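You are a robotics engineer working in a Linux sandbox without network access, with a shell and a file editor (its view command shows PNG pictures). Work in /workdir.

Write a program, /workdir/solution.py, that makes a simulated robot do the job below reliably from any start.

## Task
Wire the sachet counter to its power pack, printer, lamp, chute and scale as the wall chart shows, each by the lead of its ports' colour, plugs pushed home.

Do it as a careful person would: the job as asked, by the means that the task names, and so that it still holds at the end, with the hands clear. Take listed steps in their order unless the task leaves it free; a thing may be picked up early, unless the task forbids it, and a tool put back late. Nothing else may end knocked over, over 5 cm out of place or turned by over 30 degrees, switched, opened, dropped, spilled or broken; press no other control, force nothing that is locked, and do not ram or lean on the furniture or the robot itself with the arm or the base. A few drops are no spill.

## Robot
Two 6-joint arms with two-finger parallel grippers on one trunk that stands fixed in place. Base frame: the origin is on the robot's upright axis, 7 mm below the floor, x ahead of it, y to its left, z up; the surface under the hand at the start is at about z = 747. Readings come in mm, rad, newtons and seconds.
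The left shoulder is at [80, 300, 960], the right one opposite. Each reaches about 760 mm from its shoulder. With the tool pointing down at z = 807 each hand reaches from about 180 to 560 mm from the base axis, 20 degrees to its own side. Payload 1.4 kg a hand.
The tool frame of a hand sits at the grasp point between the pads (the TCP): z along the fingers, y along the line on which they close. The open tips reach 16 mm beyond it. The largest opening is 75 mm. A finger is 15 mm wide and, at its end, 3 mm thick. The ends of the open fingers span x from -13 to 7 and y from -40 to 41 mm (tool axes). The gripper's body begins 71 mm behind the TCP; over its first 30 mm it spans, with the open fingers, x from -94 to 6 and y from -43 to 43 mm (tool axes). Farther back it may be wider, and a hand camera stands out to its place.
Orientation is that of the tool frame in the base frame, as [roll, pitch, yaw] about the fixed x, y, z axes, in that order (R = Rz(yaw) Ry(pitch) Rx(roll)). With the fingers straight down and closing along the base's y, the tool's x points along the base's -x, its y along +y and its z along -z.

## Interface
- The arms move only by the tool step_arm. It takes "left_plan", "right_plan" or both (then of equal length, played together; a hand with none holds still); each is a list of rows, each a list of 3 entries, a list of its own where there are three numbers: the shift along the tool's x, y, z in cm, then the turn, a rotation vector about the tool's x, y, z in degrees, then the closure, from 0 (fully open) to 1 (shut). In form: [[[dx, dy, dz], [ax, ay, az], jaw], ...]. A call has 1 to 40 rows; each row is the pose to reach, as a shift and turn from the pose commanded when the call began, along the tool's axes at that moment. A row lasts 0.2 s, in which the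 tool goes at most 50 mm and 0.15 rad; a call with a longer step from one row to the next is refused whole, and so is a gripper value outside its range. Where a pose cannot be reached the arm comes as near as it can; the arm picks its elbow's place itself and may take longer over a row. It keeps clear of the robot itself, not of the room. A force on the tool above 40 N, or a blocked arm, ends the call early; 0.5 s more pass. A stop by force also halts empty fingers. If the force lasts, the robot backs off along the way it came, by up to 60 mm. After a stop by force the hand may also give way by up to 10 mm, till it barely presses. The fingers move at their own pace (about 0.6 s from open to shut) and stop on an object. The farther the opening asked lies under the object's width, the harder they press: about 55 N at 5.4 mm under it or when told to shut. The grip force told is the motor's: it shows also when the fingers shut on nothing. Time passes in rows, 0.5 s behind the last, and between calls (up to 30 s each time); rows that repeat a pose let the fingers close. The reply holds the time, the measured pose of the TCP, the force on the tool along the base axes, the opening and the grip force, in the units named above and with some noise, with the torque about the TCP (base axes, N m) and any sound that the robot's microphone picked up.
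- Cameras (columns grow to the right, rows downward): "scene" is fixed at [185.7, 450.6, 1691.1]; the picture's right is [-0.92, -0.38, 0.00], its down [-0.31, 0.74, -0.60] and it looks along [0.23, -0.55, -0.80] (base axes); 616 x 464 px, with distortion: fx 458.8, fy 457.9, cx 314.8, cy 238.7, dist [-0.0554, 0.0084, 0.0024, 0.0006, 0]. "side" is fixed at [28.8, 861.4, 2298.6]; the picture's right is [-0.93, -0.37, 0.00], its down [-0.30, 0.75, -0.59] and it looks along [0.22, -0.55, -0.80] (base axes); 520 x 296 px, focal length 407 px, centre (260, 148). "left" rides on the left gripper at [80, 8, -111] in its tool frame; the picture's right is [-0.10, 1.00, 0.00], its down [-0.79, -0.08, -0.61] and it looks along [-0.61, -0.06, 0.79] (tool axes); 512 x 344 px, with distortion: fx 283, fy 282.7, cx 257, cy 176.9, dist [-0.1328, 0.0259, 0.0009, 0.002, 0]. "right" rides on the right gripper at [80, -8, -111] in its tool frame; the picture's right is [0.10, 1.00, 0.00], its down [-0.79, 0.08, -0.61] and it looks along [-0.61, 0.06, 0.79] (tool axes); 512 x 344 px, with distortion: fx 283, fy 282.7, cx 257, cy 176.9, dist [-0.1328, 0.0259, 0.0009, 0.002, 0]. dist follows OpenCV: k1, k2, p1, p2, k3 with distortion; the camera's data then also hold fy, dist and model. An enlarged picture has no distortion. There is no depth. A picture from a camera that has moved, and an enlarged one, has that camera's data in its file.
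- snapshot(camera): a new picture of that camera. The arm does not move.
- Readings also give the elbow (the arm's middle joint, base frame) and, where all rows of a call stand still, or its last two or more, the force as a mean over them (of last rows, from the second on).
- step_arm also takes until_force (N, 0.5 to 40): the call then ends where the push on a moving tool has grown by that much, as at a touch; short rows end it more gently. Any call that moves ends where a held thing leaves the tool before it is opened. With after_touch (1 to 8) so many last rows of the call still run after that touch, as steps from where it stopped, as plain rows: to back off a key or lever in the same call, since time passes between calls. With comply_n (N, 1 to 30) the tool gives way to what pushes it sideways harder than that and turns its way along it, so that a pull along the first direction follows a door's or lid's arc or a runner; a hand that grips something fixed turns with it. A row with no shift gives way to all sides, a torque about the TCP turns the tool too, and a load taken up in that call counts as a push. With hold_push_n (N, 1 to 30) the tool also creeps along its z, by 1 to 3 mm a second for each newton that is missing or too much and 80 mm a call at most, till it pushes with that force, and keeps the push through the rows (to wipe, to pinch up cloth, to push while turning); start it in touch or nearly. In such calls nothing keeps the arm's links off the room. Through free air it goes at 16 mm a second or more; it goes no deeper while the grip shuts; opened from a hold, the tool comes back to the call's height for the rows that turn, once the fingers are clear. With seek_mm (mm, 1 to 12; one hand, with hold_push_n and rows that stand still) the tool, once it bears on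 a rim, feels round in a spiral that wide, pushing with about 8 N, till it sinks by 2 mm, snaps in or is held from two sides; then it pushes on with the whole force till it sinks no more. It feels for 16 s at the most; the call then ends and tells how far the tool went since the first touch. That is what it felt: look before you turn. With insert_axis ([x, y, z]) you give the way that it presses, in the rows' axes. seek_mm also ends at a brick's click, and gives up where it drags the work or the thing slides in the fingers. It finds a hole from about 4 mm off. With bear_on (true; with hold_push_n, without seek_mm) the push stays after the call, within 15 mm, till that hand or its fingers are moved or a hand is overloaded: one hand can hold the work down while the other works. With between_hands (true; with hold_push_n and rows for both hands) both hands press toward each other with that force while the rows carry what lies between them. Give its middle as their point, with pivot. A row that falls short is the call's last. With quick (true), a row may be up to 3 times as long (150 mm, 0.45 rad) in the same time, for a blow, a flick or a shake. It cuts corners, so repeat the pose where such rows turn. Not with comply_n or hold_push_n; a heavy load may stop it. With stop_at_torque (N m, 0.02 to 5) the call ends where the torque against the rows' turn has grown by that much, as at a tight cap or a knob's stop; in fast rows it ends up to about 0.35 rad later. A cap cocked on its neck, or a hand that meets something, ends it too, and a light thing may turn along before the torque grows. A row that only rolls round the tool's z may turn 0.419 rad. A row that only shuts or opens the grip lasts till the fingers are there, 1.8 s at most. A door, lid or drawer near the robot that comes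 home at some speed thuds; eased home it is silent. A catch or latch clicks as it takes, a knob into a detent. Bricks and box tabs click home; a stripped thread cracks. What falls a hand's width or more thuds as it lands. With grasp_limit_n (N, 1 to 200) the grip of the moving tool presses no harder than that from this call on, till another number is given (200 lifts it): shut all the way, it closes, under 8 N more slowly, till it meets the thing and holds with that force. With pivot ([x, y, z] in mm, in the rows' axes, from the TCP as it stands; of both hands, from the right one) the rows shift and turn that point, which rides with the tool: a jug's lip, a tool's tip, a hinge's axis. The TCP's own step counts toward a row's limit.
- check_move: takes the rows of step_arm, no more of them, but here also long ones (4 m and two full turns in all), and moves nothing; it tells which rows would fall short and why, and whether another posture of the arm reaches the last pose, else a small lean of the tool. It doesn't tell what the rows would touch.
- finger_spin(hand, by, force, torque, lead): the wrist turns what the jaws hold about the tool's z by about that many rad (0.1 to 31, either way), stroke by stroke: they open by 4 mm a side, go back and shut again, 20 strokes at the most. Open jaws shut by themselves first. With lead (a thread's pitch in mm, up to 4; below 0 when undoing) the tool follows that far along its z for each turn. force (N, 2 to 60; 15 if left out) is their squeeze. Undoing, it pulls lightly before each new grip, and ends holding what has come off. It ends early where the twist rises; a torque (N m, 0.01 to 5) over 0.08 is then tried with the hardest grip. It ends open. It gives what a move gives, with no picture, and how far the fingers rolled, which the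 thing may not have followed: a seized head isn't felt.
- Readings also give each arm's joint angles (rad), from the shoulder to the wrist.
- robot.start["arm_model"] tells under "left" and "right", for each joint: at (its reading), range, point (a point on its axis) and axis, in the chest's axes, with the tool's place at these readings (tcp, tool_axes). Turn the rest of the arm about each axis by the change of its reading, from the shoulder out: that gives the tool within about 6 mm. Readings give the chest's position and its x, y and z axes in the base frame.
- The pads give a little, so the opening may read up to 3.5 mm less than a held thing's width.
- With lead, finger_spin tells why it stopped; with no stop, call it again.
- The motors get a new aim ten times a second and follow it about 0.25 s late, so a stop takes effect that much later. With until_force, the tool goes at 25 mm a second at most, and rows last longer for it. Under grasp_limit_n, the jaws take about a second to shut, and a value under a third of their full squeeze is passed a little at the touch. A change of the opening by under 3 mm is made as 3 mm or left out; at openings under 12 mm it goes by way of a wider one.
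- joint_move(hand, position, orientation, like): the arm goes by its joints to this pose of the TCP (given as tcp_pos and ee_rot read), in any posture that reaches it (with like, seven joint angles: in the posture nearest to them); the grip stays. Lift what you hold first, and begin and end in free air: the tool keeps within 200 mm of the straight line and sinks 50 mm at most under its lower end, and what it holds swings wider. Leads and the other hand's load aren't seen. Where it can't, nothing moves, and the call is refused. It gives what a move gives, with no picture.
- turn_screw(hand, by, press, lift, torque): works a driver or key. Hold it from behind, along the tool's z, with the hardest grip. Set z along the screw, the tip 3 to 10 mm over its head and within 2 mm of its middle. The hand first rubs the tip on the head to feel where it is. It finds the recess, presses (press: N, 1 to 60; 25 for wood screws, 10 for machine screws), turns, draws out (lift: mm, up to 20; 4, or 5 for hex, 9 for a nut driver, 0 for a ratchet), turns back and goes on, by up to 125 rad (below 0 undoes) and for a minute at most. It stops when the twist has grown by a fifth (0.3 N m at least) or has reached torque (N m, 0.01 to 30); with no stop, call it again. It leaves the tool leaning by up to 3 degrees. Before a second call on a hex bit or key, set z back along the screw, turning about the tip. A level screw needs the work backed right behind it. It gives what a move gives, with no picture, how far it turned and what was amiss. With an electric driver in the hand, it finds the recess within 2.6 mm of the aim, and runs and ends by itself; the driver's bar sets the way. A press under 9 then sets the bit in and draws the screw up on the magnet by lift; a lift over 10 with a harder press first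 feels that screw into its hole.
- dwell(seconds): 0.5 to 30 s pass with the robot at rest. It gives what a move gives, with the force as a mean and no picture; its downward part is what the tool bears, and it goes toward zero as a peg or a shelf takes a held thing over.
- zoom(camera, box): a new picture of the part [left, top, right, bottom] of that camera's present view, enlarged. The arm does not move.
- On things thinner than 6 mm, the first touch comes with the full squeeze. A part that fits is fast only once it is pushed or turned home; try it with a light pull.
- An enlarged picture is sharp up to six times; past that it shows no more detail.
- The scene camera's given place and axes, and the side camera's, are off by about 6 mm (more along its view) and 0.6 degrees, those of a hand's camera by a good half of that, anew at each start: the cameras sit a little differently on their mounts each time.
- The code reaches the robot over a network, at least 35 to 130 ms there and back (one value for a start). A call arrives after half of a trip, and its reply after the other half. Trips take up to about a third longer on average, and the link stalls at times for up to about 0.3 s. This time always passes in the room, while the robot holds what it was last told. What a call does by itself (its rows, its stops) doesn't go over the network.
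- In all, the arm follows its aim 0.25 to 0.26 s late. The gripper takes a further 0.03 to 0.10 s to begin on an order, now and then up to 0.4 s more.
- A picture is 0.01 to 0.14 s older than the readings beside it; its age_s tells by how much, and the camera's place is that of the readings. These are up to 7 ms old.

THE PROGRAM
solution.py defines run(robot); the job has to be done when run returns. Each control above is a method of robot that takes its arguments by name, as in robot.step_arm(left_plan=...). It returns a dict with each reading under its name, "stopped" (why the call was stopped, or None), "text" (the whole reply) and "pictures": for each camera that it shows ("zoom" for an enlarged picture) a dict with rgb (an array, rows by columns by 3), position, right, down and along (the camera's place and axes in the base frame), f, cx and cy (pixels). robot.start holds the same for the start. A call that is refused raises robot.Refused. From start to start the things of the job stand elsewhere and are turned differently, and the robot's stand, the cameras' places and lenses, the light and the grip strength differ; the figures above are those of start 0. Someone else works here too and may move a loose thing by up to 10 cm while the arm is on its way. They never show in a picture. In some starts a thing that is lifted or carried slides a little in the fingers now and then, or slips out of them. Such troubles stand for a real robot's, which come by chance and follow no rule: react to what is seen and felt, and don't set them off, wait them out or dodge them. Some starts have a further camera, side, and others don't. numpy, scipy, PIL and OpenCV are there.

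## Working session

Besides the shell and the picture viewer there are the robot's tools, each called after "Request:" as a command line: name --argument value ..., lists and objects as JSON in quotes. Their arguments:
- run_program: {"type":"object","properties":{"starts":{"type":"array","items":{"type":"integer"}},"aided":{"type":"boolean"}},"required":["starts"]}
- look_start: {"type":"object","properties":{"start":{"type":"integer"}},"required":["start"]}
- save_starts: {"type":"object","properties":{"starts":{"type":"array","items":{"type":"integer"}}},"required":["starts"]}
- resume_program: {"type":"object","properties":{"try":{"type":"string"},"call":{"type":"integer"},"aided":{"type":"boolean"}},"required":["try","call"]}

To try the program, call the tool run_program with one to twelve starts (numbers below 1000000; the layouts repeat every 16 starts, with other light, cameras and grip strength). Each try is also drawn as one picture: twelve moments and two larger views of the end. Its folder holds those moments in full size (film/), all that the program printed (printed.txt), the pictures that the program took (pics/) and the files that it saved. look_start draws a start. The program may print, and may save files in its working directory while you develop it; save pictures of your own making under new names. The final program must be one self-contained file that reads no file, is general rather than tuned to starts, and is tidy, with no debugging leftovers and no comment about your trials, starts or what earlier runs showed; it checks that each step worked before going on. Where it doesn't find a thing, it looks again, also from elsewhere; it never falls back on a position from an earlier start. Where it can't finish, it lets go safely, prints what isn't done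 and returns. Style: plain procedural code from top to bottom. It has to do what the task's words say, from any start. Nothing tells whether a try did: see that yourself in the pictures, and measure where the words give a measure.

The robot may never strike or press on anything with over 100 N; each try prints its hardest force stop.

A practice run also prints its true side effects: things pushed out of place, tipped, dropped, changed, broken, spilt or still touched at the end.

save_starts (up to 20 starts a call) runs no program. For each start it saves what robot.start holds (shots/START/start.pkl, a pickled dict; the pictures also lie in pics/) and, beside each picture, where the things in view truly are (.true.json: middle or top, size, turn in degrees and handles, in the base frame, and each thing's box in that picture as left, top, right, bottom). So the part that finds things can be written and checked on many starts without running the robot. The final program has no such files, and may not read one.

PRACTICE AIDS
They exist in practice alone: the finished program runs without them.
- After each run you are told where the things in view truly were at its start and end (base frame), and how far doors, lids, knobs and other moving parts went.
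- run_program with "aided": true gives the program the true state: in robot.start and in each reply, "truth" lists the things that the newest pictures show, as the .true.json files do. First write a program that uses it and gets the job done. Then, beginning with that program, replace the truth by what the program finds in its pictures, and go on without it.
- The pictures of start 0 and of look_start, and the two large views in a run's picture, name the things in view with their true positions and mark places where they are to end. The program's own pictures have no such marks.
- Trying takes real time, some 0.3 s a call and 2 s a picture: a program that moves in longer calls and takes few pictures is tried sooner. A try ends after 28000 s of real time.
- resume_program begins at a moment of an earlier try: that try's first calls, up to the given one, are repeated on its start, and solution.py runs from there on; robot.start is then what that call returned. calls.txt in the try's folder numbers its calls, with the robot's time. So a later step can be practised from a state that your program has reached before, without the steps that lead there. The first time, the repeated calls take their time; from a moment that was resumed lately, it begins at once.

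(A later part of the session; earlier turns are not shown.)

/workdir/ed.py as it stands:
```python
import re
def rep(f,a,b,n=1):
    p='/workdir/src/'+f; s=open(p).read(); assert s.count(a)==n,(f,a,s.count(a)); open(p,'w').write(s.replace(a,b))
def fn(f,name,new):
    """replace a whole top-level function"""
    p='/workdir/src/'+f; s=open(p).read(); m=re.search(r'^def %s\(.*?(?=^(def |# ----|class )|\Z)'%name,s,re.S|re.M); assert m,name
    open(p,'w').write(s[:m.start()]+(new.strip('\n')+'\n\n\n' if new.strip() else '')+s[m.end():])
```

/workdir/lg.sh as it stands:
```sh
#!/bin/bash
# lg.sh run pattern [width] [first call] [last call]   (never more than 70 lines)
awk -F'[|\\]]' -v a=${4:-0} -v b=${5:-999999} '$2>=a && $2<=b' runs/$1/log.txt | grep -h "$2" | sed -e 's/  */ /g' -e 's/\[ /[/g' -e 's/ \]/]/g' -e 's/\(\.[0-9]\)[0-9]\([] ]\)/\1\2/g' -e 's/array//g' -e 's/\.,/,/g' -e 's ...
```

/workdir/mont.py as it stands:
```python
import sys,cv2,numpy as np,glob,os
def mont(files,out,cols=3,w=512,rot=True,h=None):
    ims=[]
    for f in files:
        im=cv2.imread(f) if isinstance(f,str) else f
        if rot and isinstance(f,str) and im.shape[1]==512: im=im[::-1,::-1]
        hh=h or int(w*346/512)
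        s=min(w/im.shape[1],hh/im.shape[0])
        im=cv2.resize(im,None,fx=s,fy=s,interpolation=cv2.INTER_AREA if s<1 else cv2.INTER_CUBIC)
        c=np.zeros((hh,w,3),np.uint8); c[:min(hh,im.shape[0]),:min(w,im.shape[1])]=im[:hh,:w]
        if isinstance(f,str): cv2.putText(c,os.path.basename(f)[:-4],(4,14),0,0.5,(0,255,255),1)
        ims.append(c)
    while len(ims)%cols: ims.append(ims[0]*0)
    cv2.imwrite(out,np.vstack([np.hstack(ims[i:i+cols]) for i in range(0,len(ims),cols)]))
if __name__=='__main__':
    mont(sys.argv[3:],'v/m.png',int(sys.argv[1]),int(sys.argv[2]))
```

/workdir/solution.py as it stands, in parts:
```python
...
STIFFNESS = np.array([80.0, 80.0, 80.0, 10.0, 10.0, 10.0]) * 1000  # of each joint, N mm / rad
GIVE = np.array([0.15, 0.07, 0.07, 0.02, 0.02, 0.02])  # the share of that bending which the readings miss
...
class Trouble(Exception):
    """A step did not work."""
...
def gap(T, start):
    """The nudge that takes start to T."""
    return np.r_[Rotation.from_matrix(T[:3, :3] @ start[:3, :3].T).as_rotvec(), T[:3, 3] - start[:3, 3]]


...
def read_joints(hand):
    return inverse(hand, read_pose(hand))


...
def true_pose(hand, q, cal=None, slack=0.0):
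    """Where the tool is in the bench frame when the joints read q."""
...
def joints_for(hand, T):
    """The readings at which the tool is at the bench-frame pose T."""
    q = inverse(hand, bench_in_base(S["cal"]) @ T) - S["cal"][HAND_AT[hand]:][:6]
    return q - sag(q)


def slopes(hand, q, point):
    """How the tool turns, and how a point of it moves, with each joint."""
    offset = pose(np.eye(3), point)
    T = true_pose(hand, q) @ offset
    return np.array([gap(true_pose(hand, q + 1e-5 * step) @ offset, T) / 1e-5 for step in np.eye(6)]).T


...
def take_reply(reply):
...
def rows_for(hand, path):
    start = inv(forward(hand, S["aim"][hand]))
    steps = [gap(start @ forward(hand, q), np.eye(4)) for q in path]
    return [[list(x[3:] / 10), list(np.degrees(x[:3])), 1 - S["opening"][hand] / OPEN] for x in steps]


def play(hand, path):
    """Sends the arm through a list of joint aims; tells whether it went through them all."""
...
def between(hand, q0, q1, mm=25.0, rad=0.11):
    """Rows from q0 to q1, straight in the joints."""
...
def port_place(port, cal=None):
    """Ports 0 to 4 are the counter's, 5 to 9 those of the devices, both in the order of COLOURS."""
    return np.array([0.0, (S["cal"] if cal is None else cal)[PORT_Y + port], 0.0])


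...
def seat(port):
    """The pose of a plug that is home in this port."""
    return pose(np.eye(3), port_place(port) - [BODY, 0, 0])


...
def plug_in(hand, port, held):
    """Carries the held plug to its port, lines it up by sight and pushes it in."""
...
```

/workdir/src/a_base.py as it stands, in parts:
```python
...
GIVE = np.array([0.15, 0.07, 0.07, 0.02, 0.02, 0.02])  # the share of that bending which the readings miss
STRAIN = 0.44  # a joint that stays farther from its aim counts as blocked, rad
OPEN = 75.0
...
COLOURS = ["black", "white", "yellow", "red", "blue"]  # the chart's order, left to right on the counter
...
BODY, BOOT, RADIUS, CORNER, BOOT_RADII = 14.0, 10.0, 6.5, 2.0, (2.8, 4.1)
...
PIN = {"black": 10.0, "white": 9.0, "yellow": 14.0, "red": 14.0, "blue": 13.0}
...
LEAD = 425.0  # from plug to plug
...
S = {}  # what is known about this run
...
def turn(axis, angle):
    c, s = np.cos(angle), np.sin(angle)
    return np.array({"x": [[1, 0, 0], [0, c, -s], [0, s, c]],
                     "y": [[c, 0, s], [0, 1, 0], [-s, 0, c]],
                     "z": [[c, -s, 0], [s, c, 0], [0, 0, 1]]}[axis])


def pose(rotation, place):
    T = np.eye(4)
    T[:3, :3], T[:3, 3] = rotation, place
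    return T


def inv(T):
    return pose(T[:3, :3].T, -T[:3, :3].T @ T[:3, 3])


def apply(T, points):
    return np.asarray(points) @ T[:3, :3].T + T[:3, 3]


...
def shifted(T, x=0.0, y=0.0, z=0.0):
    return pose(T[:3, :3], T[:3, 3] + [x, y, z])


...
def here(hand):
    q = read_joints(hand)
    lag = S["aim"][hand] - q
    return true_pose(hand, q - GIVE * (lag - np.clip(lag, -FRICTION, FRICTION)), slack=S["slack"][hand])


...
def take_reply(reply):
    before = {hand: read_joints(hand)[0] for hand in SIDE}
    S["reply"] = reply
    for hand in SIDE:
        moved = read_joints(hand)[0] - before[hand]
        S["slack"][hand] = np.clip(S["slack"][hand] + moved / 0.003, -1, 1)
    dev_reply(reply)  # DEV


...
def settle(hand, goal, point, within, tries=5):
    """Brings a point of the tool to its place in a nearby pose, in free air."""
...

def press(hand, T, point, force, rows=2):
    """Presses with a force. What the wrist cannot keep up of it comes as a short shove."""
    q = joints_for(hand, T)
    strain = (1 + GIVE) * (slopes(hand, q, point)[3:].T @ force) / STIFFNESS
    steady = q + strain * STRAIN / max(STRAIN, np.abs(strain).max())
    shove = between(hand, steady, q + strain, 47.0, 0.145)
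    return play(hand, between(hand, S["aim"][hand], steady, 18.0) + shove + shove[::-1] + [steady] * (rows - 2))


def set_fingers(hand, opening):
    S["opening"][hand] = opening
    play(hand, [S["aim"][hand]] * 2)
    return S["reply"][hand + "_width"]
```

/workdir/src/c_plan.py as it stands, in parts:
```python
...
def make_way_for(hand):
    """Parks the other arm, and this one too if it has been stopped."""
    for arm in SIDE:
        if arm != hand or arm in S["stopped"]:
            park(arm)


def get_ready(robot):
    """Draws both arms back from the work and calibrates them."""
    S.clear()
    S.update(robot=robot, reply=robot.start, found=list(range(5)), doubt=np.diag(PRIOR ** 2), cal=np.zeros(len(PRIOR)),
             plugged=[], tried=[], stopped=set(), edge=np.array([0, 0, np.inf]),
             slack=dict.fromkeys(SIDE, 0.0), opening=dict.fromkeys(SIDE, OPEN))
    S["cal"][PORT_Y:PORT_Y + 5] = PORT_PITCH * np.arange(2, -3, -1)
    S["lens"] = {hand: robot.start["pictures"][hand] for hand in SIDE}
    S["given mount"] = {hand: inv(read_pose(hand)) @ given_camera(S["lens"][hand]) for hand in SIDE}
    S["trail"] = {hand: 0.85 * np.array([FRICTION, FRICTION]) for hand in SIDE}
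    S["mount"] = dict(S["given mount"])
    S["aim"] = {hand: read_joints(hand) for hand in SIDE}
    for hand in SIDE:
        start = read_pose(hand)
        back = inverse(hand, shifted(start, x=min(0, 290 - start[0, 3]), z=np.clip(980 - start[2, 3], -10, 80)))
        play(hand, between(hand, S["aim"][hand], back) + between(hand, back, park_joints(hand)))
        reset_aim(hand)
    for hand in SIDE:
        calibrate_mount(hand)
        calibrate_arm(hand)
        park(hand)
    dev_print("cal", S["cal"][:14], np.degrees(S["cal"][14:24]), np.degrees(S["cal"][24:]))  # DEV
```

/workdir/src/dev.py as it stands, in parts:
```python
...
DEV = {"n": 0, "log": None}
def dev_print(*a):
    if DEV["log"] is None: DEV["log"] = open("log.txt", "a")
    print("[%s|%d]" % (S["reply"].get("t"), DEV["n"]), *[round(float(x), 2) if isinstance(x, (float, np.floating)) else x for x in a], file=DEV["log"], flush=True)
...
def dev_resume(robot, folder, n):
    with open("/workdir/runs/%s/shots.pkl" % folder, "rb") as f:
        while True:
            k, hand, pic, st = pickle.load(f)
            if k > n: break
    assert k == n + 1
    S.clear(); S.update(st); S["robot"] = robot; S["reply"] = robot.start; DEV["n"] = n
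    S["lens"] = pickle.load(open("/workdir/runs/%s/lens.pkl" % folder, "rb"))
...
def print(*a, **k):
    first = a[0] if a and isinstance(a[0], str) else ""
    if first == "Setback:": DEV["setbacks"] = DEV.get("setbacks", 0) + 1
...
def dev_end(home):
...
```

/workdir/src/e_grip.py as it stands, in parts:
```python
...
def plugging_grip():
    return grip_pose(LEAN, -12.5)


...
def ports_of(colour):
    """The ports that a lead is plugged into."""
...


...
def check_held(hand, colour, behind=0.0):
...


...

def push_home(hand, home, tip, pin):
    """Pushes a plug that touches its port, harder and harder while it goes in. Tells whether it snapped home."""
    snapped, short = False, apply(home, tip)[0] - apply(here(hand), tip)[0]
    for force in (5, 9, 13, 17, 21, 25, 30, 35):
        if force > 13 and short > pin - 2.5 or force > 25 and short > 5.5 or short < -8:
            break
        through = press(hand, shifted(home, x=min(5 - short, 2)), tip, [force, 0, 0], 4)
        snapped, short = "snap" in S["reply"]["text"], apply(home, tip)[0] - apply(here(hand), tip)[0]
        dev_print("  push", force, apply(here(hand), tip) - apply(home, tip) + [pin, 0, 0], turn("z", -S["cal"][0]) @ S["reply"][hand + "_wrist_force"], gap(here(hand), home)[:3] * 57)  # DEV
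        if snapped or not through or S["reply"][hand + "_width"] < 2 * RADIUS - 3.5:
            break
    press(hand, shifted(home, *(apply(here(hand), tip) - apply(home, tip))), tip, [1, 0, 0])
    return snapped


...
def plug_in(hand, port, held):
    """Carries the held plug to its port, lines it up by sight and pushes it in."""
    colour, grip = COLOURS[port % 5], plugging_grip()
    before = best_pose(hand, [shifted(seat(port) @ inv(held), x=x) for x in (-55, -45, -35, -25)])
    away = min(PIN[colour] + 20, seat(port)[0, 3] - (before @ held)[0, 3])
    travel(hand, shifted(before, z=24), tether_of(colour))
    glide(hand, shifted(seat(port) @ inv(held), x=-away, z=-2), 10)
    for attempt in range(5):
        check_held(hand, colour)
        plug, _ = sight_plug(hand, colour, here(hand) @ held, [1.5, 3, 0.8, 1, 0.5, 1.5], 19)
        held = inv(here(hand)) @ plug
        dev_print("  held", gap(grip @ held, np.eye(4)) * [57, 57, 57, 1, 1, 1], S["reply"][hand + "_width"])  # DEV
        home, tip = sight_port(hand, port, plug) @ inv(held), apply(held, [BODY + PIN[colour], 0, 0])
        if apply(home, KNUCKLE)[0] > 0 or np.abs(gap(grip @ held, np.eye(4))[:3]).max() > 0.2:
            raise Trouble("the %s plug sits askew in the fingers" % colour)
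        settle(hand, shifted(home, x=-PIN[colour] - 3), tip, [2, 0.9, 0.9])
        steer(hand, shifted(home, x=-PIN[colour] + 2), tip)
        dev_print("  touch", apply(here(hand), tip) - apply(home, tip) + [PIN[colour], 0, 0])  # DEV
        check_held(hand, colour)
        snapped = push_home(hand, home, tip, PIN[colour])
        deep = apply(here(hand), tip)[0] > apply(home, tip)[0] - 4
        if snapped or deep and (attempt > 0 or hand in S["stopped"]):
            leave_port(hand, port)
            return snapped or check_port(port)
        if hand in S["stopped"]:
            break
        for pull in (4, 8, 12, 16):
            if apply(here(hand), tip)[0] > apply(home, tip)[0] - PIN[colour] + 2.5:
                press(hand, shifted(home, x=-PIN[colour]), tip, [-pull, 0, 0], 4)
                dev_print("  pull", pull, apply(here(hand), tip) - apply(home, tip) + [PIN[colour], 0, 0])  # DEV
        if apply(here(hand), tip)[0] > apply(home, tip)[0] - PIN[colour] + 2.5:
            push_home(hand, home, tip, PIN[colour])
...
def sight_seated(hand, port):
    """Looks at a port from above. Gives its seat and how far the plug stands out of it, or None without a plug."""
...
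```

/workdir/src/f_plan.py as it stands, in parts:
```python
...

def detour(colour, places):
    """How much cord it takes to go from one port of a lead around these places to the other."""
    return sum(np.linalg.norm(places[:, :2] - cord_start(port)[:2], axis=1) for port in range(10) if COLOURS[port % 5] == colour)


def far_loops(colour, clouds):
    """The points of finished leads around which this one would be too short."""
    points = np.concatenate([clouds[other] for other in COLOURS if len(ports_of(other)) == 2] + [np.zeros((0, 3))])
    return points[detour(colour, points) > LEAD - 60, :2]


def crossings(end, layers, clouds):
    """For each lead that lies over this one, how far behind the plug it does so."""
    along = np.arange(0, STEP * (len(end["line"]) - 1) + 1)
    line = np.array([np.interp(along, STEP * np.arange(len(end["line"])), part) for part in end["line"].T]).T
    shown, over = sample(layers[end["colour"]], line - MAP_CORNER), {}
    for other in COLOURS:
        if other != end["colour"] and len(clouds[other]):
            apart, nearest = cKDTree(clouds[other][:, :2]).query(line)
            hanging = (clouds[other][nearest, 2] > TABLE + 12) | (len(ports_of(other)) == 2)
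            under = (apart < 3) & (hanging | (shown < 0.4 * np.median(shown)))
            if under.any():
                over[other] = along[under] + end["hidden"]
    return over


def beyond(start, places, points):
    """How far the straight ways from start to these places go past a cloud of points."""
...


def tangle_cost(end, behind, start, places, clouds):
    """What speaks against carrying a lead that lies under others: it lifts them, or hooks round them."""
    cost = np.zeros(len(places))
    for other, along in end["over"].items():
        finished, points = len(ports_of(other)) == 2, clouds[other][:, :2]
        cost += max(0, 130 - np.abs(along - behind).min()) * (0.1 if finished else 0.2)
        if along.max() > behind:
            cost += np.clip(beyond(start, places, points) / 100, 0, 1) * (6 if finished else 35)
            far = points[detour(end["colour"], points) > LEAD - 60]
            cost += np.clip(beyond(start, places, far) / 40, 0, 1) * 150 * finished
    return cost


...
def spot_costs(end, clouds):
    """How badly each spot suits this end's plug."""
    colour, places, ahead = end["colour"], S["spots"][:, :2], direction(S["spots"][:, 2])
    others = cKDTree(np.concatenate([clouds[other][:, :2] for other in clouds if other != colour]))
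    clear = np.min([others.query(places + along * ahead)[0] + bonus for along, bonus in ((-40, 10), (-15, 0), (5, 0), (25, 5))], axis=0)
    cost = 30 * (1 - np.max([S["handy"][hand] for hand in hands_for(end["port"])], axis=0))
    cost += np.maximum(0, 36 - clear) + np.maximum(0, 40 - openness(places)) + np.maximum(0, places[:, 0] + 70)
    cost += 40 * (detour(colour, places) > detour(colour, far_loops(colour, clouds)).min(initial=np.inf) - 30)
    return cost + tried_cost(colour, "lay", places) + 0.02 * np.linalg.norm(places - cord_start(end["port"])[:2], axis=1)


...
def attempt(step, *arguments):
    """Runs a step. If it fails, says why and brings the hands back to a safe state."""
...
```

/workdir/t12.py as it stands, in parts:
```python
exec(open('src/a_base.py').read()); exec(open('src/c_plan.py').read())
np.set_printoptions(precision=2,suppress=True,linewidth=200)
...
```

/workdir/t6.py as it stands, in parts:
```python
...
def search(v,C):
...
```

Request:
resume_program --try "015_start1" --call 148 --aided true

```text
start 1: the program ran to its end; ended at 183 s after 20 calls; force stops 0; side effects: none; picture: runs/017_start1/film.png
truly, at the start (base frame, mm): black lead middle [346.0, -53.0, 735.0]; black plug middle [353.0, 159.0, 738.0], turned -21.0 degrees; black plug middle [335.0, -267.0, 738.0], turned 167.0 degrees; white lead middle [366.0, -12.0, 737.0]; white plug middle [447.0, 159.0, 738.0], turned -53.0 degrees; white plug middle [399.0, -209.0, 738.0], turned -175.0 degrees; yellow lead middle [226.0, -67.0, 731.0]; yellow plug middle [265.0, 119.0, 738.0], turned -61.0 degrees; yellow plug middle [311.0, -257.0, 738.0], turned -143.0 degrees; red lead middle [455.0, -9.0, 736.0]; red plug middle [497.0, 183.0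, 738.0], turned -39.0 degrees; red plug middle [525.0, -208.0, 738.0], turned -155.0 degrees; blue lead middle [490.0, -92.0, 735.0]; blue plug middle [508.0, 125.0, 738.0], turned -5.0 degrees; blue plug middle [472.0, -308.0, 738.0], turned 175.0 degrees; large check weight middle [502.0, 449.0, 764.0], turned 4.0 degrees
truly, at the end (base frame, mm): black lead middle [346.0, -53.0, 735.0]; black plug middle [353.0, 159.0, 738.0], turned -21.0 degrees; black plug middle [335.0, -267.0, 738.0], turned 167.0 degrees; white lead middle [366.0, -12.0, 737.0]; white plug middle [447.0, 159.0, 738.0], turned -53.0 degrees; white plug middle [398.0, -209.0, 738.0], turned -175.0 degrees; yellow lead middle [226.0, -67.0, 731.0]; yellow plug middle [311.0, -257.0, 738.0], turned -143.0 degrees; red lead middle [453.0, -19.0, 736.0]; red plug middle [496.0, 183.0, 738.0], turned -29.0 degrees; red plug middle [522.0, -212.0, 739.0], turned -137.0 degrees; blue lead middle [461.0, -213.0, 743.0]; blue plug middle [478.0, -3.0, 738.0], turned -18.0 degrees; blue plug middle [553.0, -365.0, 772.0], turned -86.0 degrees; large check weight middle [506.0, 395.0, 764.0], turned 4.0 degrees; large check weight middle [502.0, 449.0, 764.0], turned 4.0 degrees
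home 0 plugged 1 setbacks 0
```

```bash
cd /workdir && ./lg.sh 017_start1 "push\|pull\|touch\|>>\|seated\|TROUBLE\|held\|port" 200
```

```text
[152] held [-0.5 0.4 0.1 4.1 0.1 0.3] 16.0
[153] port 9 [0.0 1.2 -1.5] {8: 0.98, 9: 0.97}
[157] touch [1.0 0.5 1.3]
[158] push 5 [2.5 0.3 1.9] [-6.0 0.9 -0.8] [0.1 -0.1 -0.2]
[159] push 9 [4.1 0.6 2.1] [-7.4 0.6 -3.] [-0.0 -0.1 -0.0]
[160] push 13 [9.4 0.5 1.9] [-11.0 -0.3 -2.3] [-0.3 -0.5 0.]
[161] >> ['heard: snap']
[161] push 17 [14.4 0.1 1.3] [-19.1 -0.2 -0.9] [-0.1 -0.6 0.1]
[167] port 9 [-0.8 1.1 -1.5] {8: 0.97, 9: 0.95}
[168] seated 9 -1.8 [1.31, 1.32, 1.03, 0.4]
```

```bash
cd /workdir && python3 - <<'E'
from ed import *
fn('f_plan.py','detour','''
def detour(colour, places):
    """How far places lie to the left or right of both ports of a lead."""
    right, left = sorted(port_place(port)[1] for port in range(10) if COLOURS[port % 5] == colour)
    return np.maximum(places[:, 1] - left, right - places[:, 1])
''')
fn('f_plan.py','far_loops','')
rep('f_plan.py','''            cost += np.clip(beyond(start, places, points) / 100, 0, 1) * (6 if finished else 35)
            far = points[detour(end["colour"], points) > LEAD - 60]
            cost += np.clip(beyond(start, places, far) / 40, 0, 1) * 150 * finished
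''','''            for outside, weight in ((-np.inf, 6), (25, 30), (75, 120)) if finished else ((-np.inf, 35),):
                cost += weight * np.clip(beyond(start, places, points[detour(end["colour"], points) > outside]) / 50, 0, 1)
''')
rep('f_plan.py','''    cost += 40 * (detour(colour, places) > detour(colour, far_loops(colour, clouds)).min(initial=np.inf) - 30)
''','''    for other in COLOURS:
        if len(ports_of(other)) == 2:
            outside = detour(colour, clouds[other])
            cost += 40 * (detour(colour, places) > outside[outside > 75].min(initial=np.inf) - 20)
''')
rep('a_base.py','''    S["reply"] = reply
''','''    S["reply"] = reply
    S["snaps"] += "snap" in reply["text"]
''')
rep('c_plan.py','plugged=[], tried=[],','plugged=[], tried=[], snaps=0,')
rep('e_grip.py','''def push_home(hand, home, tip, pin):
    """Pushes a plug that touches its port, harder and harder while it goes in. Tells whether it snapped home."""
    snapped, short = False, apply(home, tip)[0] - apply(here(hand), tip)[0]
''','''def push_home(hand, home, tip, pin):
    """Pushes a plug that touches its port, harder and harder while it goes in, till it snaps home."""
    short = apply(home, tip)[0] - apply(here(hand), tip)[0]
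''')
rep('e_grip.py','''snapped, short = "snap" in S["reply"]["text"], apply(home''','short = apply(home')
rep('e_grip.py','if snapped or not through or','if S["snaps"] or not through or')
rep('e_grip.py','''tip, [1, 0, 0])
    return snapped
''','''tip, [1, 0, 0])
''')
rep('e_grip.py','''        settle(hand, shifted(home, x=-PIN[colour] - 3), tip, [2, 0.9, 0.9])
''','''        S["snaps"] = 0
        settle(hand, shifted(home, x=-PIN[colour] - 3), tip, [2, 0.9, 0.9])
''')
rep('e_grip.py','snapped = push_home(hand, home, tip, PIN[colour])','push_home(hand, home, tip, PIN[colour])')
rep('e_grip.py','if snapped or deep','if S["snaps"] or deep')
rep('e_grip.py','return snapped or check_port','return S["snaps"] or check_port')
rep('e_grip.py','''    check_held(hand, colour)
    push_home(hand, home @ grip''','''    check_held(hand, colour)
    S["snaps"] = 0
    push_home(hand, home @ grip''')
E
cat > src/x1.py <<'E'
old_push = push_home
def push_home(hand, home, tip, pin):
    old_push(hand, home, tip, pin)
    for force in (21, 25, 30, 35):
        through = press(hand, shifted(home, x=2), tip, [force, 0, 0], 4)
        dev_print("  push", force, through, apply(here(hand), tip) - apply(home, tip) + [pin, 0, 0], turn("z", -S["cal"][0]) @ S["reply"][hand + "_wrist_force"], S["reply"]["stopped"])
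        if not through: break
    press(hand, shifted(home, *(apply(here(hand), tip) - apply(home, tip))), tip, [1, 0, 0])
    dev_print("  push relaxed", turn("z", -S["cal"][0]) @ S["reply"][hand + "_wrist_force"])
def run(robot):
    dev_resume(robot, "015_start1", 148); S["snaps"] = 0
    attempt(plug_in, "right", 9, inv(plugging_grip()) @ pose(np.eye(3), [2, 0, 0]))
    make_way_for("right")
    home, out = sight_seated("right", 9)
    attempt(push_again, "right", 9, home, 0.0)
    attempt(check_port, 9)
    dev_end([])
E
cat src/[a-f]_*.py src/dev.py src/x1.py > solution.py; python3 t26.py 015_start2:641 | sed -e 's/  */ /g' -e 's/array//g' | cut -c1-170
```

```text
015_start2:641 641 0.4 MOVE left white 1 behind 165.0 [([-101., -16., -70.]), ([-219., 202., -80.])] grip [ 0.3 0. -1. ] 97
```

Request:
resume_program --try "015_start1" --call 148 --aided true

```text
start 1: the program ran to its end; ended at 241 s after 55 calls; force stops 0; side effects: none; picture: runs/018_start1/film.png
truly, at the start (base frame, mm): black lead middle [346.0, -53.0, 735.0]; black plug middle [353.0, 159.0, 738.0], turned -21.0 degrees; black plug middle [335.0, -267.0, 738.0], turned 167.0 degrees; white lead middle [366.0, -12.0, 737.0]; white plug middle [447.0, 159.0, 738.0], turned -53.0 degrees; white plug middle [399.0, -209.0, 738.0], turned -175.0 degrees; yellow lead middle [226.0, -67.0, 731.0]; yellow plug middle [265.0, 119.0, 738.0], turned -61.0 degrees; yellow plug middle [311.0, -257.0, 738.0], turned -143.0 degrees; red lead middle [455.0, -9.0, 736.0]; red plug middle [497.0, 183.0, 738.0], turned -39.0 degrees; red plug middle [525.0, -208.0, 738.0], turned -155.0 degrees; blue lead middle [490.0, -92.0, 735.0]; blue plug middle [508.0, 125.0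, 738.0], turned -5.0 degrees; blue plug middle [472.0, -308.0, 738.0], turned 175.0 degrees; large check weight middle [502.0, 449.0, 764.0], turned 4.0 degrees
truly, at the end (base frame, mm): black lead middle [346.0, -53.0, 735.0]; black plug middle [353.0, 159.0, 738.0], turned -21.0 degrees; black plug middle [335.0, -267.0, 738.0], turned 167.0 degrees; white lead middle [366.0, -12.0, 737.0]; white plug middle [447.0, 159.0, 738.0], turned -53.0 degrees; white plug middle [398.0, -209.0, 738.0], turned -175.0 degrees; yellow lead middle [226.0, -67.0, 731.0]; yellow plug middle [311.0, -257.0, 738.0], turned -143.0 degrees; red lead middle [453.0, -19.0, 736.0]; red plug middle [496.0, 183.0, 738.0], turned -29.0 degrees; red plug middle [522.0, -212.0, 739.0], turned -137.0 degrees; blue lead middle [461.0, -213.0, 743.0]; blue plug middle [478.0, -4.0, 738.0], turned -18.0 degrees; blue plug middle [553.0, -365.0, 772.0], turned -86.0 degrees; large check weight middle [506.0, 395.0, 764.0], turned 4.0 degrees; large check weight middle [502.0, 449.0, 764.0], turned 4.0 degrees
home 0 plugged 1 setbacks 0
```

```bash
cd /workdir && ./lg.sh 018_start1 "push\|pull\|touch\|>>\|seated\|TROUBLE\|held\|port" 200; python3 mont.py 3 450 runs/018_start1/dbg/*fit.jpg
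```

```text
[152] held [-0.6 0.4 -0.0 4.1 0.3 0.2] 16.0
[153] port 9 [0.0 1.1 -1.5] {8: 0.98, 9: 0.97}
[158] touch [0.6 0.4 -0.1]
[159] push 5 [2.6 1. 1.8] [-5.1 -0.3 -1.6] [-0.1 -0.1 0.1]
[160] push 9 [8.4 0.5 2.0] [-8.3 -0.1 -2.5] [-0.1 -0.6 0.0]
[161] push 13 [10.5 0.2 1.7] [-12.1 0.6 -2.7] [-0.0 -0.2 0.0]
[162] >> ['heard: snap']
[162] push 17 [14.0 0.2 1.3] [-15.6 0.9 -4.] [-0.1 -0.7 0.0]
[164] push 21 True [14.2 0.2 1.4] [-17.7 -0.4 -4.3] None
[165] push 25 True [14.3 0.1 1.2] [-21.0 1.4 -1.6] None
[166] >> ['stopped in row 5 (right hand): the arm was blocked; the commanded pose is now the measured one']
[166] push 30 False [13.5 0.1 1.9] [-0.3 1.1 -4.1] stopped in row 5 (right hand): the arm was blocked; the commanded pose is now the measured one
[167] push relaxed [-1.4 -1.0 -0.4]
[175] port 9 [-0.4 0.3 -1.7] {8: 0.98, 9: 0.95}
[176] seated 9 -1.4 [1.28, 1.37, 1.03, 0.4]
[184] push 5 [13.3 0.7 1.3] [-3.5 1. -3.1] [-0.2 -0.0 -0.3]
[185] push 9 [13.5 1.4 1.5] [-7.5 0.0 -0.9] [-0.2 -0.1 0.0]
[186] push 13 [13.6 1.5 1.2] [-11.8 0.9 -1.8] [-0.0 -0.2 0.1]
[187] push 17 [13.7 1.4 1.2] [-14.1 1.2 -4.1] [-0.1 -0.2 0.1]
[188] push 21 [14.0 1.2 0.8] [-19.7 0.4 -2.4] [-0.0 -0.4 0.2]
[189] push 25 [14.1 1.0 0.8] [-18.7 1.5 -1.2] [-0.0 -0.4 0.1]
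[190] >> ['stopped in row 5 (right hand): the arm was blocked; the commanded pose is now the measured one']
[190] push 30 [13.4 0.6 1.5] [1.1 0.4 -6.] [-0.4 0.4 -0.2]
[192] push 21 True [14.4 1.8 0.9] [-22.6 0.5 0.6] None
[193] >> ['stopped in row 5 (right hand): the arm was blocked; the commanded pose is now the measured one']
[193] push 25 False [13.9 1.7 1.2] [-0.0 0.7 -4.4] stopped in row 5 (right hand): the arm was blocked; the commanded pose is now the measured one
[194] push relaxed [-4.5 -0.4 2.8]
[202] port 9 [-0.7 0.1 -1.8] {8: 0.98, 9: 0.95}
[203] seated 9 -2.2 [1.34, 1.07, 1.06, 0.4]
```

View /workdir/v/m.png

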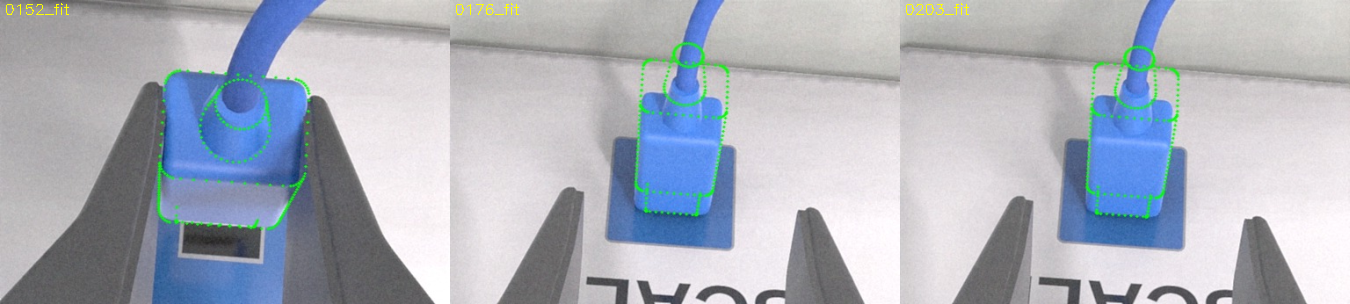

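```bash
cd /workdir && cat > src/x1.py <<'E'
old_push = push_home
def push_home(hand, home, tip, pin):
    old_push(hand, home, tip, pin)
    for force in (22, 26, 30, 34, 38, 44):
        q = joints_for(hand, shifted(home, x=2))
        unit = (1 + GIVE) * (slopes(hand, q, tip)[3:].T @ [1, 0, 0]) / STIFFNESS
        play(hand, between(hand, S["aim"][hand], q + 18 * unit, 18.0))
        path = between(hand, S["aim"][hand], q + force * unit, 140.0, 0.42)
        reply = S["robot"].step_arm(**{hand + "_plan": rows_for(hand, path)}, quick=True)
        S["aim"][hand] = path[-1]; take_reply(reply)
        dev_print("  push", force, len(path), unit * force, apply(here(hand), tip) - apply(home, tip) + [pin, 0, 0], turn("z", -S["cal"][0]) @ S["reply"][hand + "_wrist_force"], S["reply"]["stopped"])
        if reply["stopped"]: S["aim"][hand] = read_joints(hand); S["stopped"].add(hand)
    press(hand, shifted(home, *(apply(here(hand), tip) - apply(home, tip))), tip, [1, 0, 0])
def run(robot):
    dev_resume(robot, "015_start1", 148); S["snaps"] = 0
    attempt(plug_in, "right", 9, inv(plugging_grip()) @ pose(np.eye(3), [2, 0, 0]))
    dev_end([])
E
cat src/[a-f]_*.py src/dev.py src/x1.py > solution.py
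```

```text
(no output)
```

Request:
resume_program --try "015_start1" --call 148

```text
start 1: the program ran to its end; ended at 204 s after 29 calls; force stops 0; side effects: none; picture: runs/019_start1/film.png
truly, at the start (base frame, mm): black lead middle [346.0, -53.0, 735.0]; black plug middle [353.0, 159.0, 738.0], turned -21.0 degrees; black plug middle [335.0, -267.0, 738.0], turned 167.0 degrees; white lead middle [366.0, -12.0, 737.0]; white plug middle [447.0, 159.0, 738.0], turned -53.0 degrees; white plug middle [399.0, -209.0, 738.0], turned -175.0 degrees; yellow lead middle [226.0, -67.0, 731.0]; yellow plug middle [265.0, 119.0, 738.0], turned -61.0 degrees; yellow plug middle [311.0, -257.0, 738.0], turned -143.0 degrees; red lead middle [455.0, -9.0, 736.0]; red plug middle [497.0, 183.0, 738.0], turned -39.0 degrees; red plug middle [525.0, -208.0, 738.0], turned -155.0 degrees; blue lead middle [490.0, -92.0, 735.0]; blue plug middle [508.0, 125.0, 738.0], turned -5.0 degrees; blue plug middle [472.0, -308.0, 738.0], turned 175.0 degrees; large check weight middle [502.0, 449.0, 764.0], turned 4.0 degrees
truly, at the end (base frame, mm): black lead middle [346.0, -53.0, 735.0]; black plug middle [353.0, 159.0, 738.0], turned -21.0 degrees; black plug middle [335.0, -267.0, 738.0], turned 167.0 degrees; white lead middle [366.0, -12.0, 737.0]; white plug middle [447.0, 159.0, 738.0], turned -53.0 degrees; white plug middle [398.0, -209.0, 738.0], turned -175.0 degrees; yellow lead middle [226.0, -67.0, 731.0]; yellow plug middle [311.0, -257.0, 738.0], turned -143.0 degrees; red lead middle [453.0, -19.0, 736.0]; red plug middle [496.0, 183.0, 738.0], turned -29.0 degrees; red plug middle [522.0, -212.0, 739.0], turned -137.0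 degrees; blue lead middle [461.0, -213.0, 744.0]; blue plug middle [478.0, -4.0, 738.0], turned -18.0 degrees; blue plug middle [553.0, -365.0, 773.0], turned -86.0 degrees; large check weight middle [506.0, 395.0, 764.0], turned 4.0 degrees; large check weight middle [502.0, 449.0, 764.0], turned 4.0 degrees
home 0 plugged 1 setbacks 0
```

```bash
cd /workdir && ./lg.sh 019_start1 "push\|pull\|>>\|TROUBLE" 170
```

```text
[158] push 5 [3.5 0.3 1.1] [-3.7 1.3 -2.5] [0.1 0.0 -0.4]
[159] push 9 [7.0 0.4 1.2] [-6.1 -0.0 -3.9] [-0.0 -0.3 -0.1]
[160] push 13 [10.1 0.4 0.4] [-11.9 -0.5 -0.5] [0.0 -0.1 -0.1]
[161] >> ['heard: snap']
[161] push 17 [14.2 0.2 0.3] [-18.1 -0.1 -1.4] [-0.1 -0.6 -0.0]
[164] push 22 1 [0.0 -0.0 -0.1 -0.4 -0.0 0.] [14.5 0.5 0.2] [-20.8 0.1 -5.5] None
[166] >> ['stopped in row 1 (right hand): the arm was blocked; the commanded pose is now the measured one']
[166] push 26 1 [0.0 -0.0 -0.1 -0.5 -0.0 0.] [6.7 -0.5 -5.4] [3.6 -0.2 -6.8] stopped in row 1 (right hand): the arm was blocked; the commanded pose is now the measured on
[168] >> ['stopped in row 1 (right hand): the arm was blocked; the commanded pose is now the measured one']
[168] push 30 1 [0.0 -0.0 -0.1 -0.6 -0.0 0.] [4.2 -0.6 -6.1] [-0.8 1.2 -4.1] stopped in row 1 (right hand): the arm was blocked; the commanded pose is now the measured on
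[170] >> ['stopped in row 2 (right hand): the arm was blocked; the commanded pose is now the measured one']
[170] push 34 2 [0.0 -0.0 -0.1 -0.7 -0.1 0.] [4.5 -0.9 -5.0] [-4.5 1.3 -0.9] stopped in row 2 (right hand): the arm was blocked; the commanded pose is now the measured on
[172] >> ['stopped in row 2 (right hand): the arm was blocked; the commanded pose is now the measured one']
[172] push 38 2 [0.0 -0.0 -0.2 -0.8 -0.1 0.] [3.2 -1.1 -5.2] [-2.2 2.3 -0.7] stopped in row 2 (right hand): the arm was blocked; the commanded pose is now the measured on
[174] >> ['stopped in row 2 (right hand): the arm was blocked; the commanded pose is now the measured one']
[174] push 44 2 [0.0 -0.1 -0.2 -0.9 -0.1 0.] [-6.7 0.2 13.5] [-3.1 -0.0 0.1] stopped in row 2 (right hand): the arm was blocked; the commanded pose is now the measured on
```

```bash
cd /workdir && cat > src/x1.py <<'E'
old_push = push_home
def push_home(hand, home, tip, pin):
    old_push(hand, home, tip, pin)
    def say(*a): dev_print("  push", *a, apply(here(hand), tip) - apply(home, tip) + [pin, 0, 0], turn("z", -S["cal"][0]) @ S["reply"][hand + "_wrist_force"], gap(here(hand), home)[:3] * 57)
    for f in ([22, 0, -3], [25, 0, -6], [28, 0, -10]):
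        press(hand, shifted(home, x=2), tip, f, 5); say(f)
    press(hand, shifted(home, x=2), tip, [19, 0, 0], 5); say(19)
    for force in (24, 28):
        axis = true_pose(hand, S["aim"][hand])[0, :3]
        reply = S["robot"].step_arm(**{hand + "_plan": rows_for(hand, [S["aim"][hand]] * 15)}, hold_push_n=force, insert_axis=list(axis))
        take_reply(reply); say("hold", force)
        if reply["stopped"]: break
    raise Trouble("end")
def run(robot):
    dev_resume(robot, "015_start1", 148); S["snaps"] = 0
    try: plug_in("right", 9, inv(plugging_grip()) @ pose(np.eye(3), [2, 0, 0]))
    except Trouble: pass
E
cat src/[a-f]_*.py src/dev.py src/x1.py > solution.py; cat > snaps.py <<'E'
import re,sys,glob
for d in sorted(sum([glob.glob('runs/%s_start*'%a) for a in sys.argv[1:]],[])):
    out=[]; port=None; last=None; snap=False
    for l in open(d+'/log.txt'):
        m=re.search(r'\]   port (\d)',l)
        if m: port=int(m.group(1)); last=None
        if 'snap' in l: snap=True
        m=re.search(r'\]   push (\d+) \[(.*?)\] \[(.*?)\]',l)
        if m:
            f=-float(m.group(3).split()[0])
            if snap: out.append((port%5,'%s:%s/%.0f'%('KWYRB'[port%5],last,f))); snap=False
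            last='%.0f'%f
    print(d[5:],' '.join(o[1] for o in sorted(out)))
E
python3 snaps.py 014 015
```

```text
014_start0 
014_start10 
014_start11 
014_start3 
014_start5 
014_start6 
015_start0 
015_start1 W:13/13 W:16/15 R:11/17
015_start2 K:13/15 K:9/11 W:18/19 R:17/20 R:7/12
015_start3 K:11/13 K:18/16 W:12/15
```

Request:
resume_program --try "015_start1" --call 148

```text
start 1: the program ran to its end; ended at 197 s after 22 calls; force stops 0; side effects: scale lead b is still touched; picture: runs/020_start1/film.png
truly, at the start (base frame, mm): black lead middle [346.0, -53.0, 735.0]; black plug middle [353.0, 159.0, 738.0], turned -21.0 degrees; black plug middle [335.0, -267.0, 738.0], turned 167.0 degrees; white lead middle [366.0, -12.0, 737.0]; white plug middle [447.0, 159.0, 738.0], turned -53.0 degrees; white plug middle [399.0, -209.0, 738.0], turned -175.0 degrees; yellow lead middle [226.0, -67.0, 731.0]; yellow plug middle [265.0, 119.0, 738.0], turned -61.0 degrees; yellow plug middle [311.0, -257.0, 738.0], turned -143.0 degrees; red lead middle [455.0, -9.0, 736.0]; red plug middle [497.0, 183.0, 738.0], turned -39.0 degrees; red plug middle [525.0, -208.0, 738.0], turned -155.0 degrees; blue lead middle [490.0, -92.0, 735.0]; blue plug middle [508.0, 125.0, 738.0], turned -5.0 degrees; blue plug middle [472.0, -308.0, 738.0], turned 175.0 degrees; large check weight middle [502.0, 449.0, 764.0], turned 4.0 degrees
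truly, at the end (base frame, mm): black lead middle [346.0, -53.0, 735.0]; black plug middle [353.0, 159.0, 738.0], turned -21.0 degrees; black plug middle [335.0, -267.0, 738.0], turned 167.0 degrees; white lead middle [366.0, -12.0, 737.0]; white plug middle [447.0, 159.0, 738.0], turned -53.0 degrees; white plug middle [398.0, -209.0, 738.0], turned -175.0 degrees; yellow lead middle [226.0, -67.0, 731.0]; yellow plug middle [311.0, -257.0, 738.0], turned -143.0 degrees; red lead middle [453.0, -19.0, 736.0]; red plug middle [496.0, 183.0, 738.0], turned -29.0 degrees; red plug middle [522.0, -212.0, 739.0], turned -137.0 degrees; blue lead middle [461.0, -213.0, 744.0]; blue plug middle [478.0, -3.0, 738.0], turned -18.0 degrees; blue plug middle [553.0, -365.0, 773.0], turned -86.0 degrees; large check weight middle [506.0, 395.0, 764.0], turned 4.0 degrees; large check weight middle [502.0, 449.0, 764.0], turned 4.0 degrees
```

```bash
cd /workdir && ./lg.sh 020_start1 "push\|pull\|>>\|TROUBLE" 170
```

```text
[160] push 5 [4.8 0.2 1.6] [-3.5 -0.5 -3.2] [0.1 -0.0 -0.1]
[161] push 9 [8.8 0.3 1.8] [-8.9 0.2 -2.4] [0.2 -0.4 0.0]
[162] push 13 [10.2 0.1 1.2] [-14.3 -0.8 -0.6] [0.0 -0.0 -0.0]
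[163] >> ['heard: snap']
[163] push 17 [13.5 0.1 1.4] [-13.7 -0.0 -7.1] [-0.0 -0.6 0.0]
[165] push [22, 0, -3] [14.7 0.4 1.0] [-21.2 0.0 0.2] [-0.2 -0.3 -0.0]
[166] push [25, 0, -6] [14.6 0.1 1.0] [-22.7 0.3 1.4] [-0.2 -0.3 -0.1]
[167] push [28, 0, -10] [14.3 0.1 1.] [-26.1 -0.6 6.] [-0.3 -0.2 -0.0]
[168] push 19 [14.7 0.6 0.9] [-22.9 0.9 2.7] [-0.3 -0.3 0.0]
[169] push hold 24 [15.7 0.4 0.] [-29.3 2.4 3.7] [0.1 2.1 0.1]
[170] push hold 28 [16.8 0.2 -1.6] [-33.2 2.8 8.7] [0.3 4.0 0.1]
```

```bash
cd /workdir && python3 - <<'E'
from ed import *
fn('a_base.py','press','''
def press(hand, T, point, force, rows=2):
    """Strains the joints so that the tool keeps the pose T while a point of it presses with a force, in N."""
    q = joints_for(hand, T)
    strain = (1 + GIVE) * (slopes(hand, q, point)[3:].T @ force) / STIFFNESS
    aim = q + strain * STRAIN / max(STRAIN, np.abs(strain).max())
    return play(hand, between(hand, S["aim"][hand], aim, 18.0) + [aim] * rows)


def press_harder(hand, force):
    """Lets the robot itself raise the push towards the devices, beyond what strained joints may give."""
    forwards = true_pose(hand, S["aim"][hand])[0, :3]
    rows = rows_for(hand, [S["aim"][hand]] * 15)
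    take_reply(S["robot"].step_arm(**{hand + "_plan": rows}, hold_push_n=force, insert_axis=list(forwards)))
    S["stopped"].add(hand)


def felt_push(hand):
    return -(turn("z", -S["cal"][0]) @ S["reply"][hand + "_wrist_force"])[0]
''')
rep('a_base.py','STRAIN = 0.44','STRAIN = 0.42')
fn('e_grip.py','push_home','''
def push_home(hand, home, tip, pin):
    """Pushes a plug that touches its port, harder and harder while it goes in, till it snaps home.

    Then it eases off, and tells how far the plug is short of its seat.
    """
    def short():
        return apply(home, tip)[0] - apply(here(hand), tip)[0]

    strained = 0
    for force in (5, 9, 13, 17, 21, 22, 27):
        if force > 13 and short() > pin - 2.5 or force > 21 and short() > 5.5 or short() < -8:
            break
        if force > 21:
            press_harder(hand, force)
        else:
            press(hand, shifted(home, x=min(5 - short(), 2)), tip, [force, 0, 0], 4)
            strained = force
        dev_print("  push", force, apply(here(hand), tip) - apply(home, tip) + [pin, 0, 0], turn("z", -S["cal"][0]) @ S["reply"][hand + "_wrist_force"], gap(here(hand), home)[:3] * 57)  # DEV
        if S["snaps"] or S["reply"]["stopped"] or S["reply"][hand + "_width"] < 2 * RADIUS - 3.5:
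            break
    rest = shifted(home, *(apply(here(hand), tip) - apply(home, tip)))
    if hand not in S["stopped"]:
        press(hand, rest, tip, [1, 0, 0], 1)
    while hand in S["stopped"] and felt_push(hand) > 3 and strained > -15:
        strained -= np.clip(felt_push(hand) / 2, 2, 8)
        press(hand, shifted(rest, x=5 * min(strained, 0)), tip, [max(strained, 0), 0, 0], 1)
        dev_print("  ease", strained, felt_push(hand), apply(here(hand), tip) - apply(home, tip) + [pin, 0, 0], gap(here(hand), home)[:3] * 57)  # DEV
    return short()
''')
rep('e_grip.py','''        push_home(hand, home, tip, PIN[colour])
        deep = apply(here(hand), tip)[0] > apply(home, tip)[0] - 4
        if S["snaps"] or deep and (attempt > 0 or hand in S["stopped"]):
''','''        if push_home(hand, home, tip, PIN[colour]) < 5 or S["snaps"]:
''')
rep('e_grip.py','for attempt in range(5):','for _ in range(5):')
E
cat > src/x1.py <<'E'
old_reply = dev_reply
def dev_reply(r):
    old_reply(r); S["snaps"] = 0
def run(robot):
    dev_resume(robot, "015_start1", 148); S["snaps"] = 0
    attempt(plug_in, "right", 9, inv(plugging_grip()) @ pose(np.eye(3), [2, 0, 0]))
E
cat src/[a-f]_*.py src/dev.py src/x1.py > solution.py
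```

```text
(no output)
```

Request:
resume_program --try "015_start1" --call 148

```text
start 1: the program ran to its end; ended at 203 s after 28 calls; force stops 0; side effects: none; picture: runs/021_start1/film.png
truly, at the start (base frame, mm): black lead middle [346.0, -53.0, 735.0]; black plug middle [353.0, 159.0, 738.0], turned -21.0 degrees; black plug middle [335.0, -267.0, 738.0], turned 167.0 degrees; white lead middle [366.0, -12.0, 737.0]; white plug middle [447.0, 159.0, 738.0], turned -53.0 degrees; white plug middle [399.0, -209.0, 738.0], turned -175.0 degrees; yellow lead middle [226.0, -67.0, 731.0]; yellow plug middle [265.0, 119.0, 738.0], turned -61.0 degrees; yellow plug middle [311.0, -257.0, 738.0], turned -143.0 degrees; red lead middle [455.0, -9.0, 736.0]; red plug middle [497.0, 183.0, 738.0], turned -39.0 degrees; red plug middle [525.0, -208.0, 738.0], turned -155.0 degrees; blue lead middle [490.0, -92.0, 735.0]; blue plug middle [508.0, 125.0, 738.0], turned -5.0 degrees; blue plug middle [472.0, -308.0, 738.0], turned 175.0 degrees; large check weight middle [502.0, 449.0, 764.0], turned 4.0 degrees
truly, at the end (base frame, mm): black lead middle [346.0, -53.0, 735.0]; black plug middle [353.0, 159.0, 738.0], turned -21.0 degrees; black plug middle [335.0, -267.0, 738.0], turned 167.0 degrees; white lead middle [366.0, -12.0, 737.0]; white plug middle [447.0, 159.0, 738.0], turned -53.0 degrees; white plug middle [398.0, -209.0, 738.0], turned -175.0 degrees; yellow lead middle [226.0, -67.0, 731.0]; yellow plug middle [311.0, -257.0, 738.0], turned -143.0 degrees; red lead middle [453.0, -19.0, 736.0]; red plug middle [496.0, 183.0, 738.0], turned -29.0 degrees; red plug middle [522.0, -212.0, 739.0], turned -137.0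 degrees; blue lead middle [461.0, -213.0, 742.0]; blue plug middle [478.0, -3.0, 738.0], turned -18.0 degrees; blue plug middle [553.0, -365.0, 771.0], turned -86.0 degrees; large check weight middle [506.0, 395.0, 764.0], turned 4.0 degrees; large check weight middle [502.0, 449.0, 764.0], turned 4.0 degrees
```

```bash
cd /workdir && ./lg.sh 021_start1 "push\|pull\|>>\|TROUBLE\|ease\|seated" 170
```

```text
[157] push 5 [2.4 0.8 1.9] [-7.3 0.3 -0.6] [0.2 0.0 -0.2]
[158] push 9 [5.8 0.5 2.3] [-6.7 0.3 -3.1] [0.0 -0.3 0.0]
[159] push 13 [9.8 0.7 1.8] [-11.3 0.2 -2.6] [-0.1 -0.5 0.0]
[160] >> ['heard: snap']
[160] push 17 [14.4 0.3 1.2] [-20.8 0.7 -0.1] [0.0 -0.5 0.2]
[161] push 21 [14.4 0.0 1.3] [-21.4 0.6 -1.] [-0.0 -0.6 0.1]
[162] push 22 [15.2 -0.0 0.9] [-26.5 1.9 1.8] [0.0 0.9 0.2]
[163] push 27 [16.5 0.2 -0.7] [-32.6 3.9 6.2] [0.2 3. 0.2]
[164] ease 13.0 23.6 [16.1 0.5 -1.0] [0.2 3.5 0.3]
[165] ease 5.0 18.1 [16.3 0.7 -0.8] [0.2 3.7 0.3]
[166] ease -3.0 5.7 [16.5 0.7 0.0] [-0.0 1.6 0.2]
[167] ease -5.8 -4.8 [15.6 -0.5 1.0] [-0.6 -1.1 0.1]
[176] seated 9 1.7 [1.13, 1.2, 1.19, 1.1]
```

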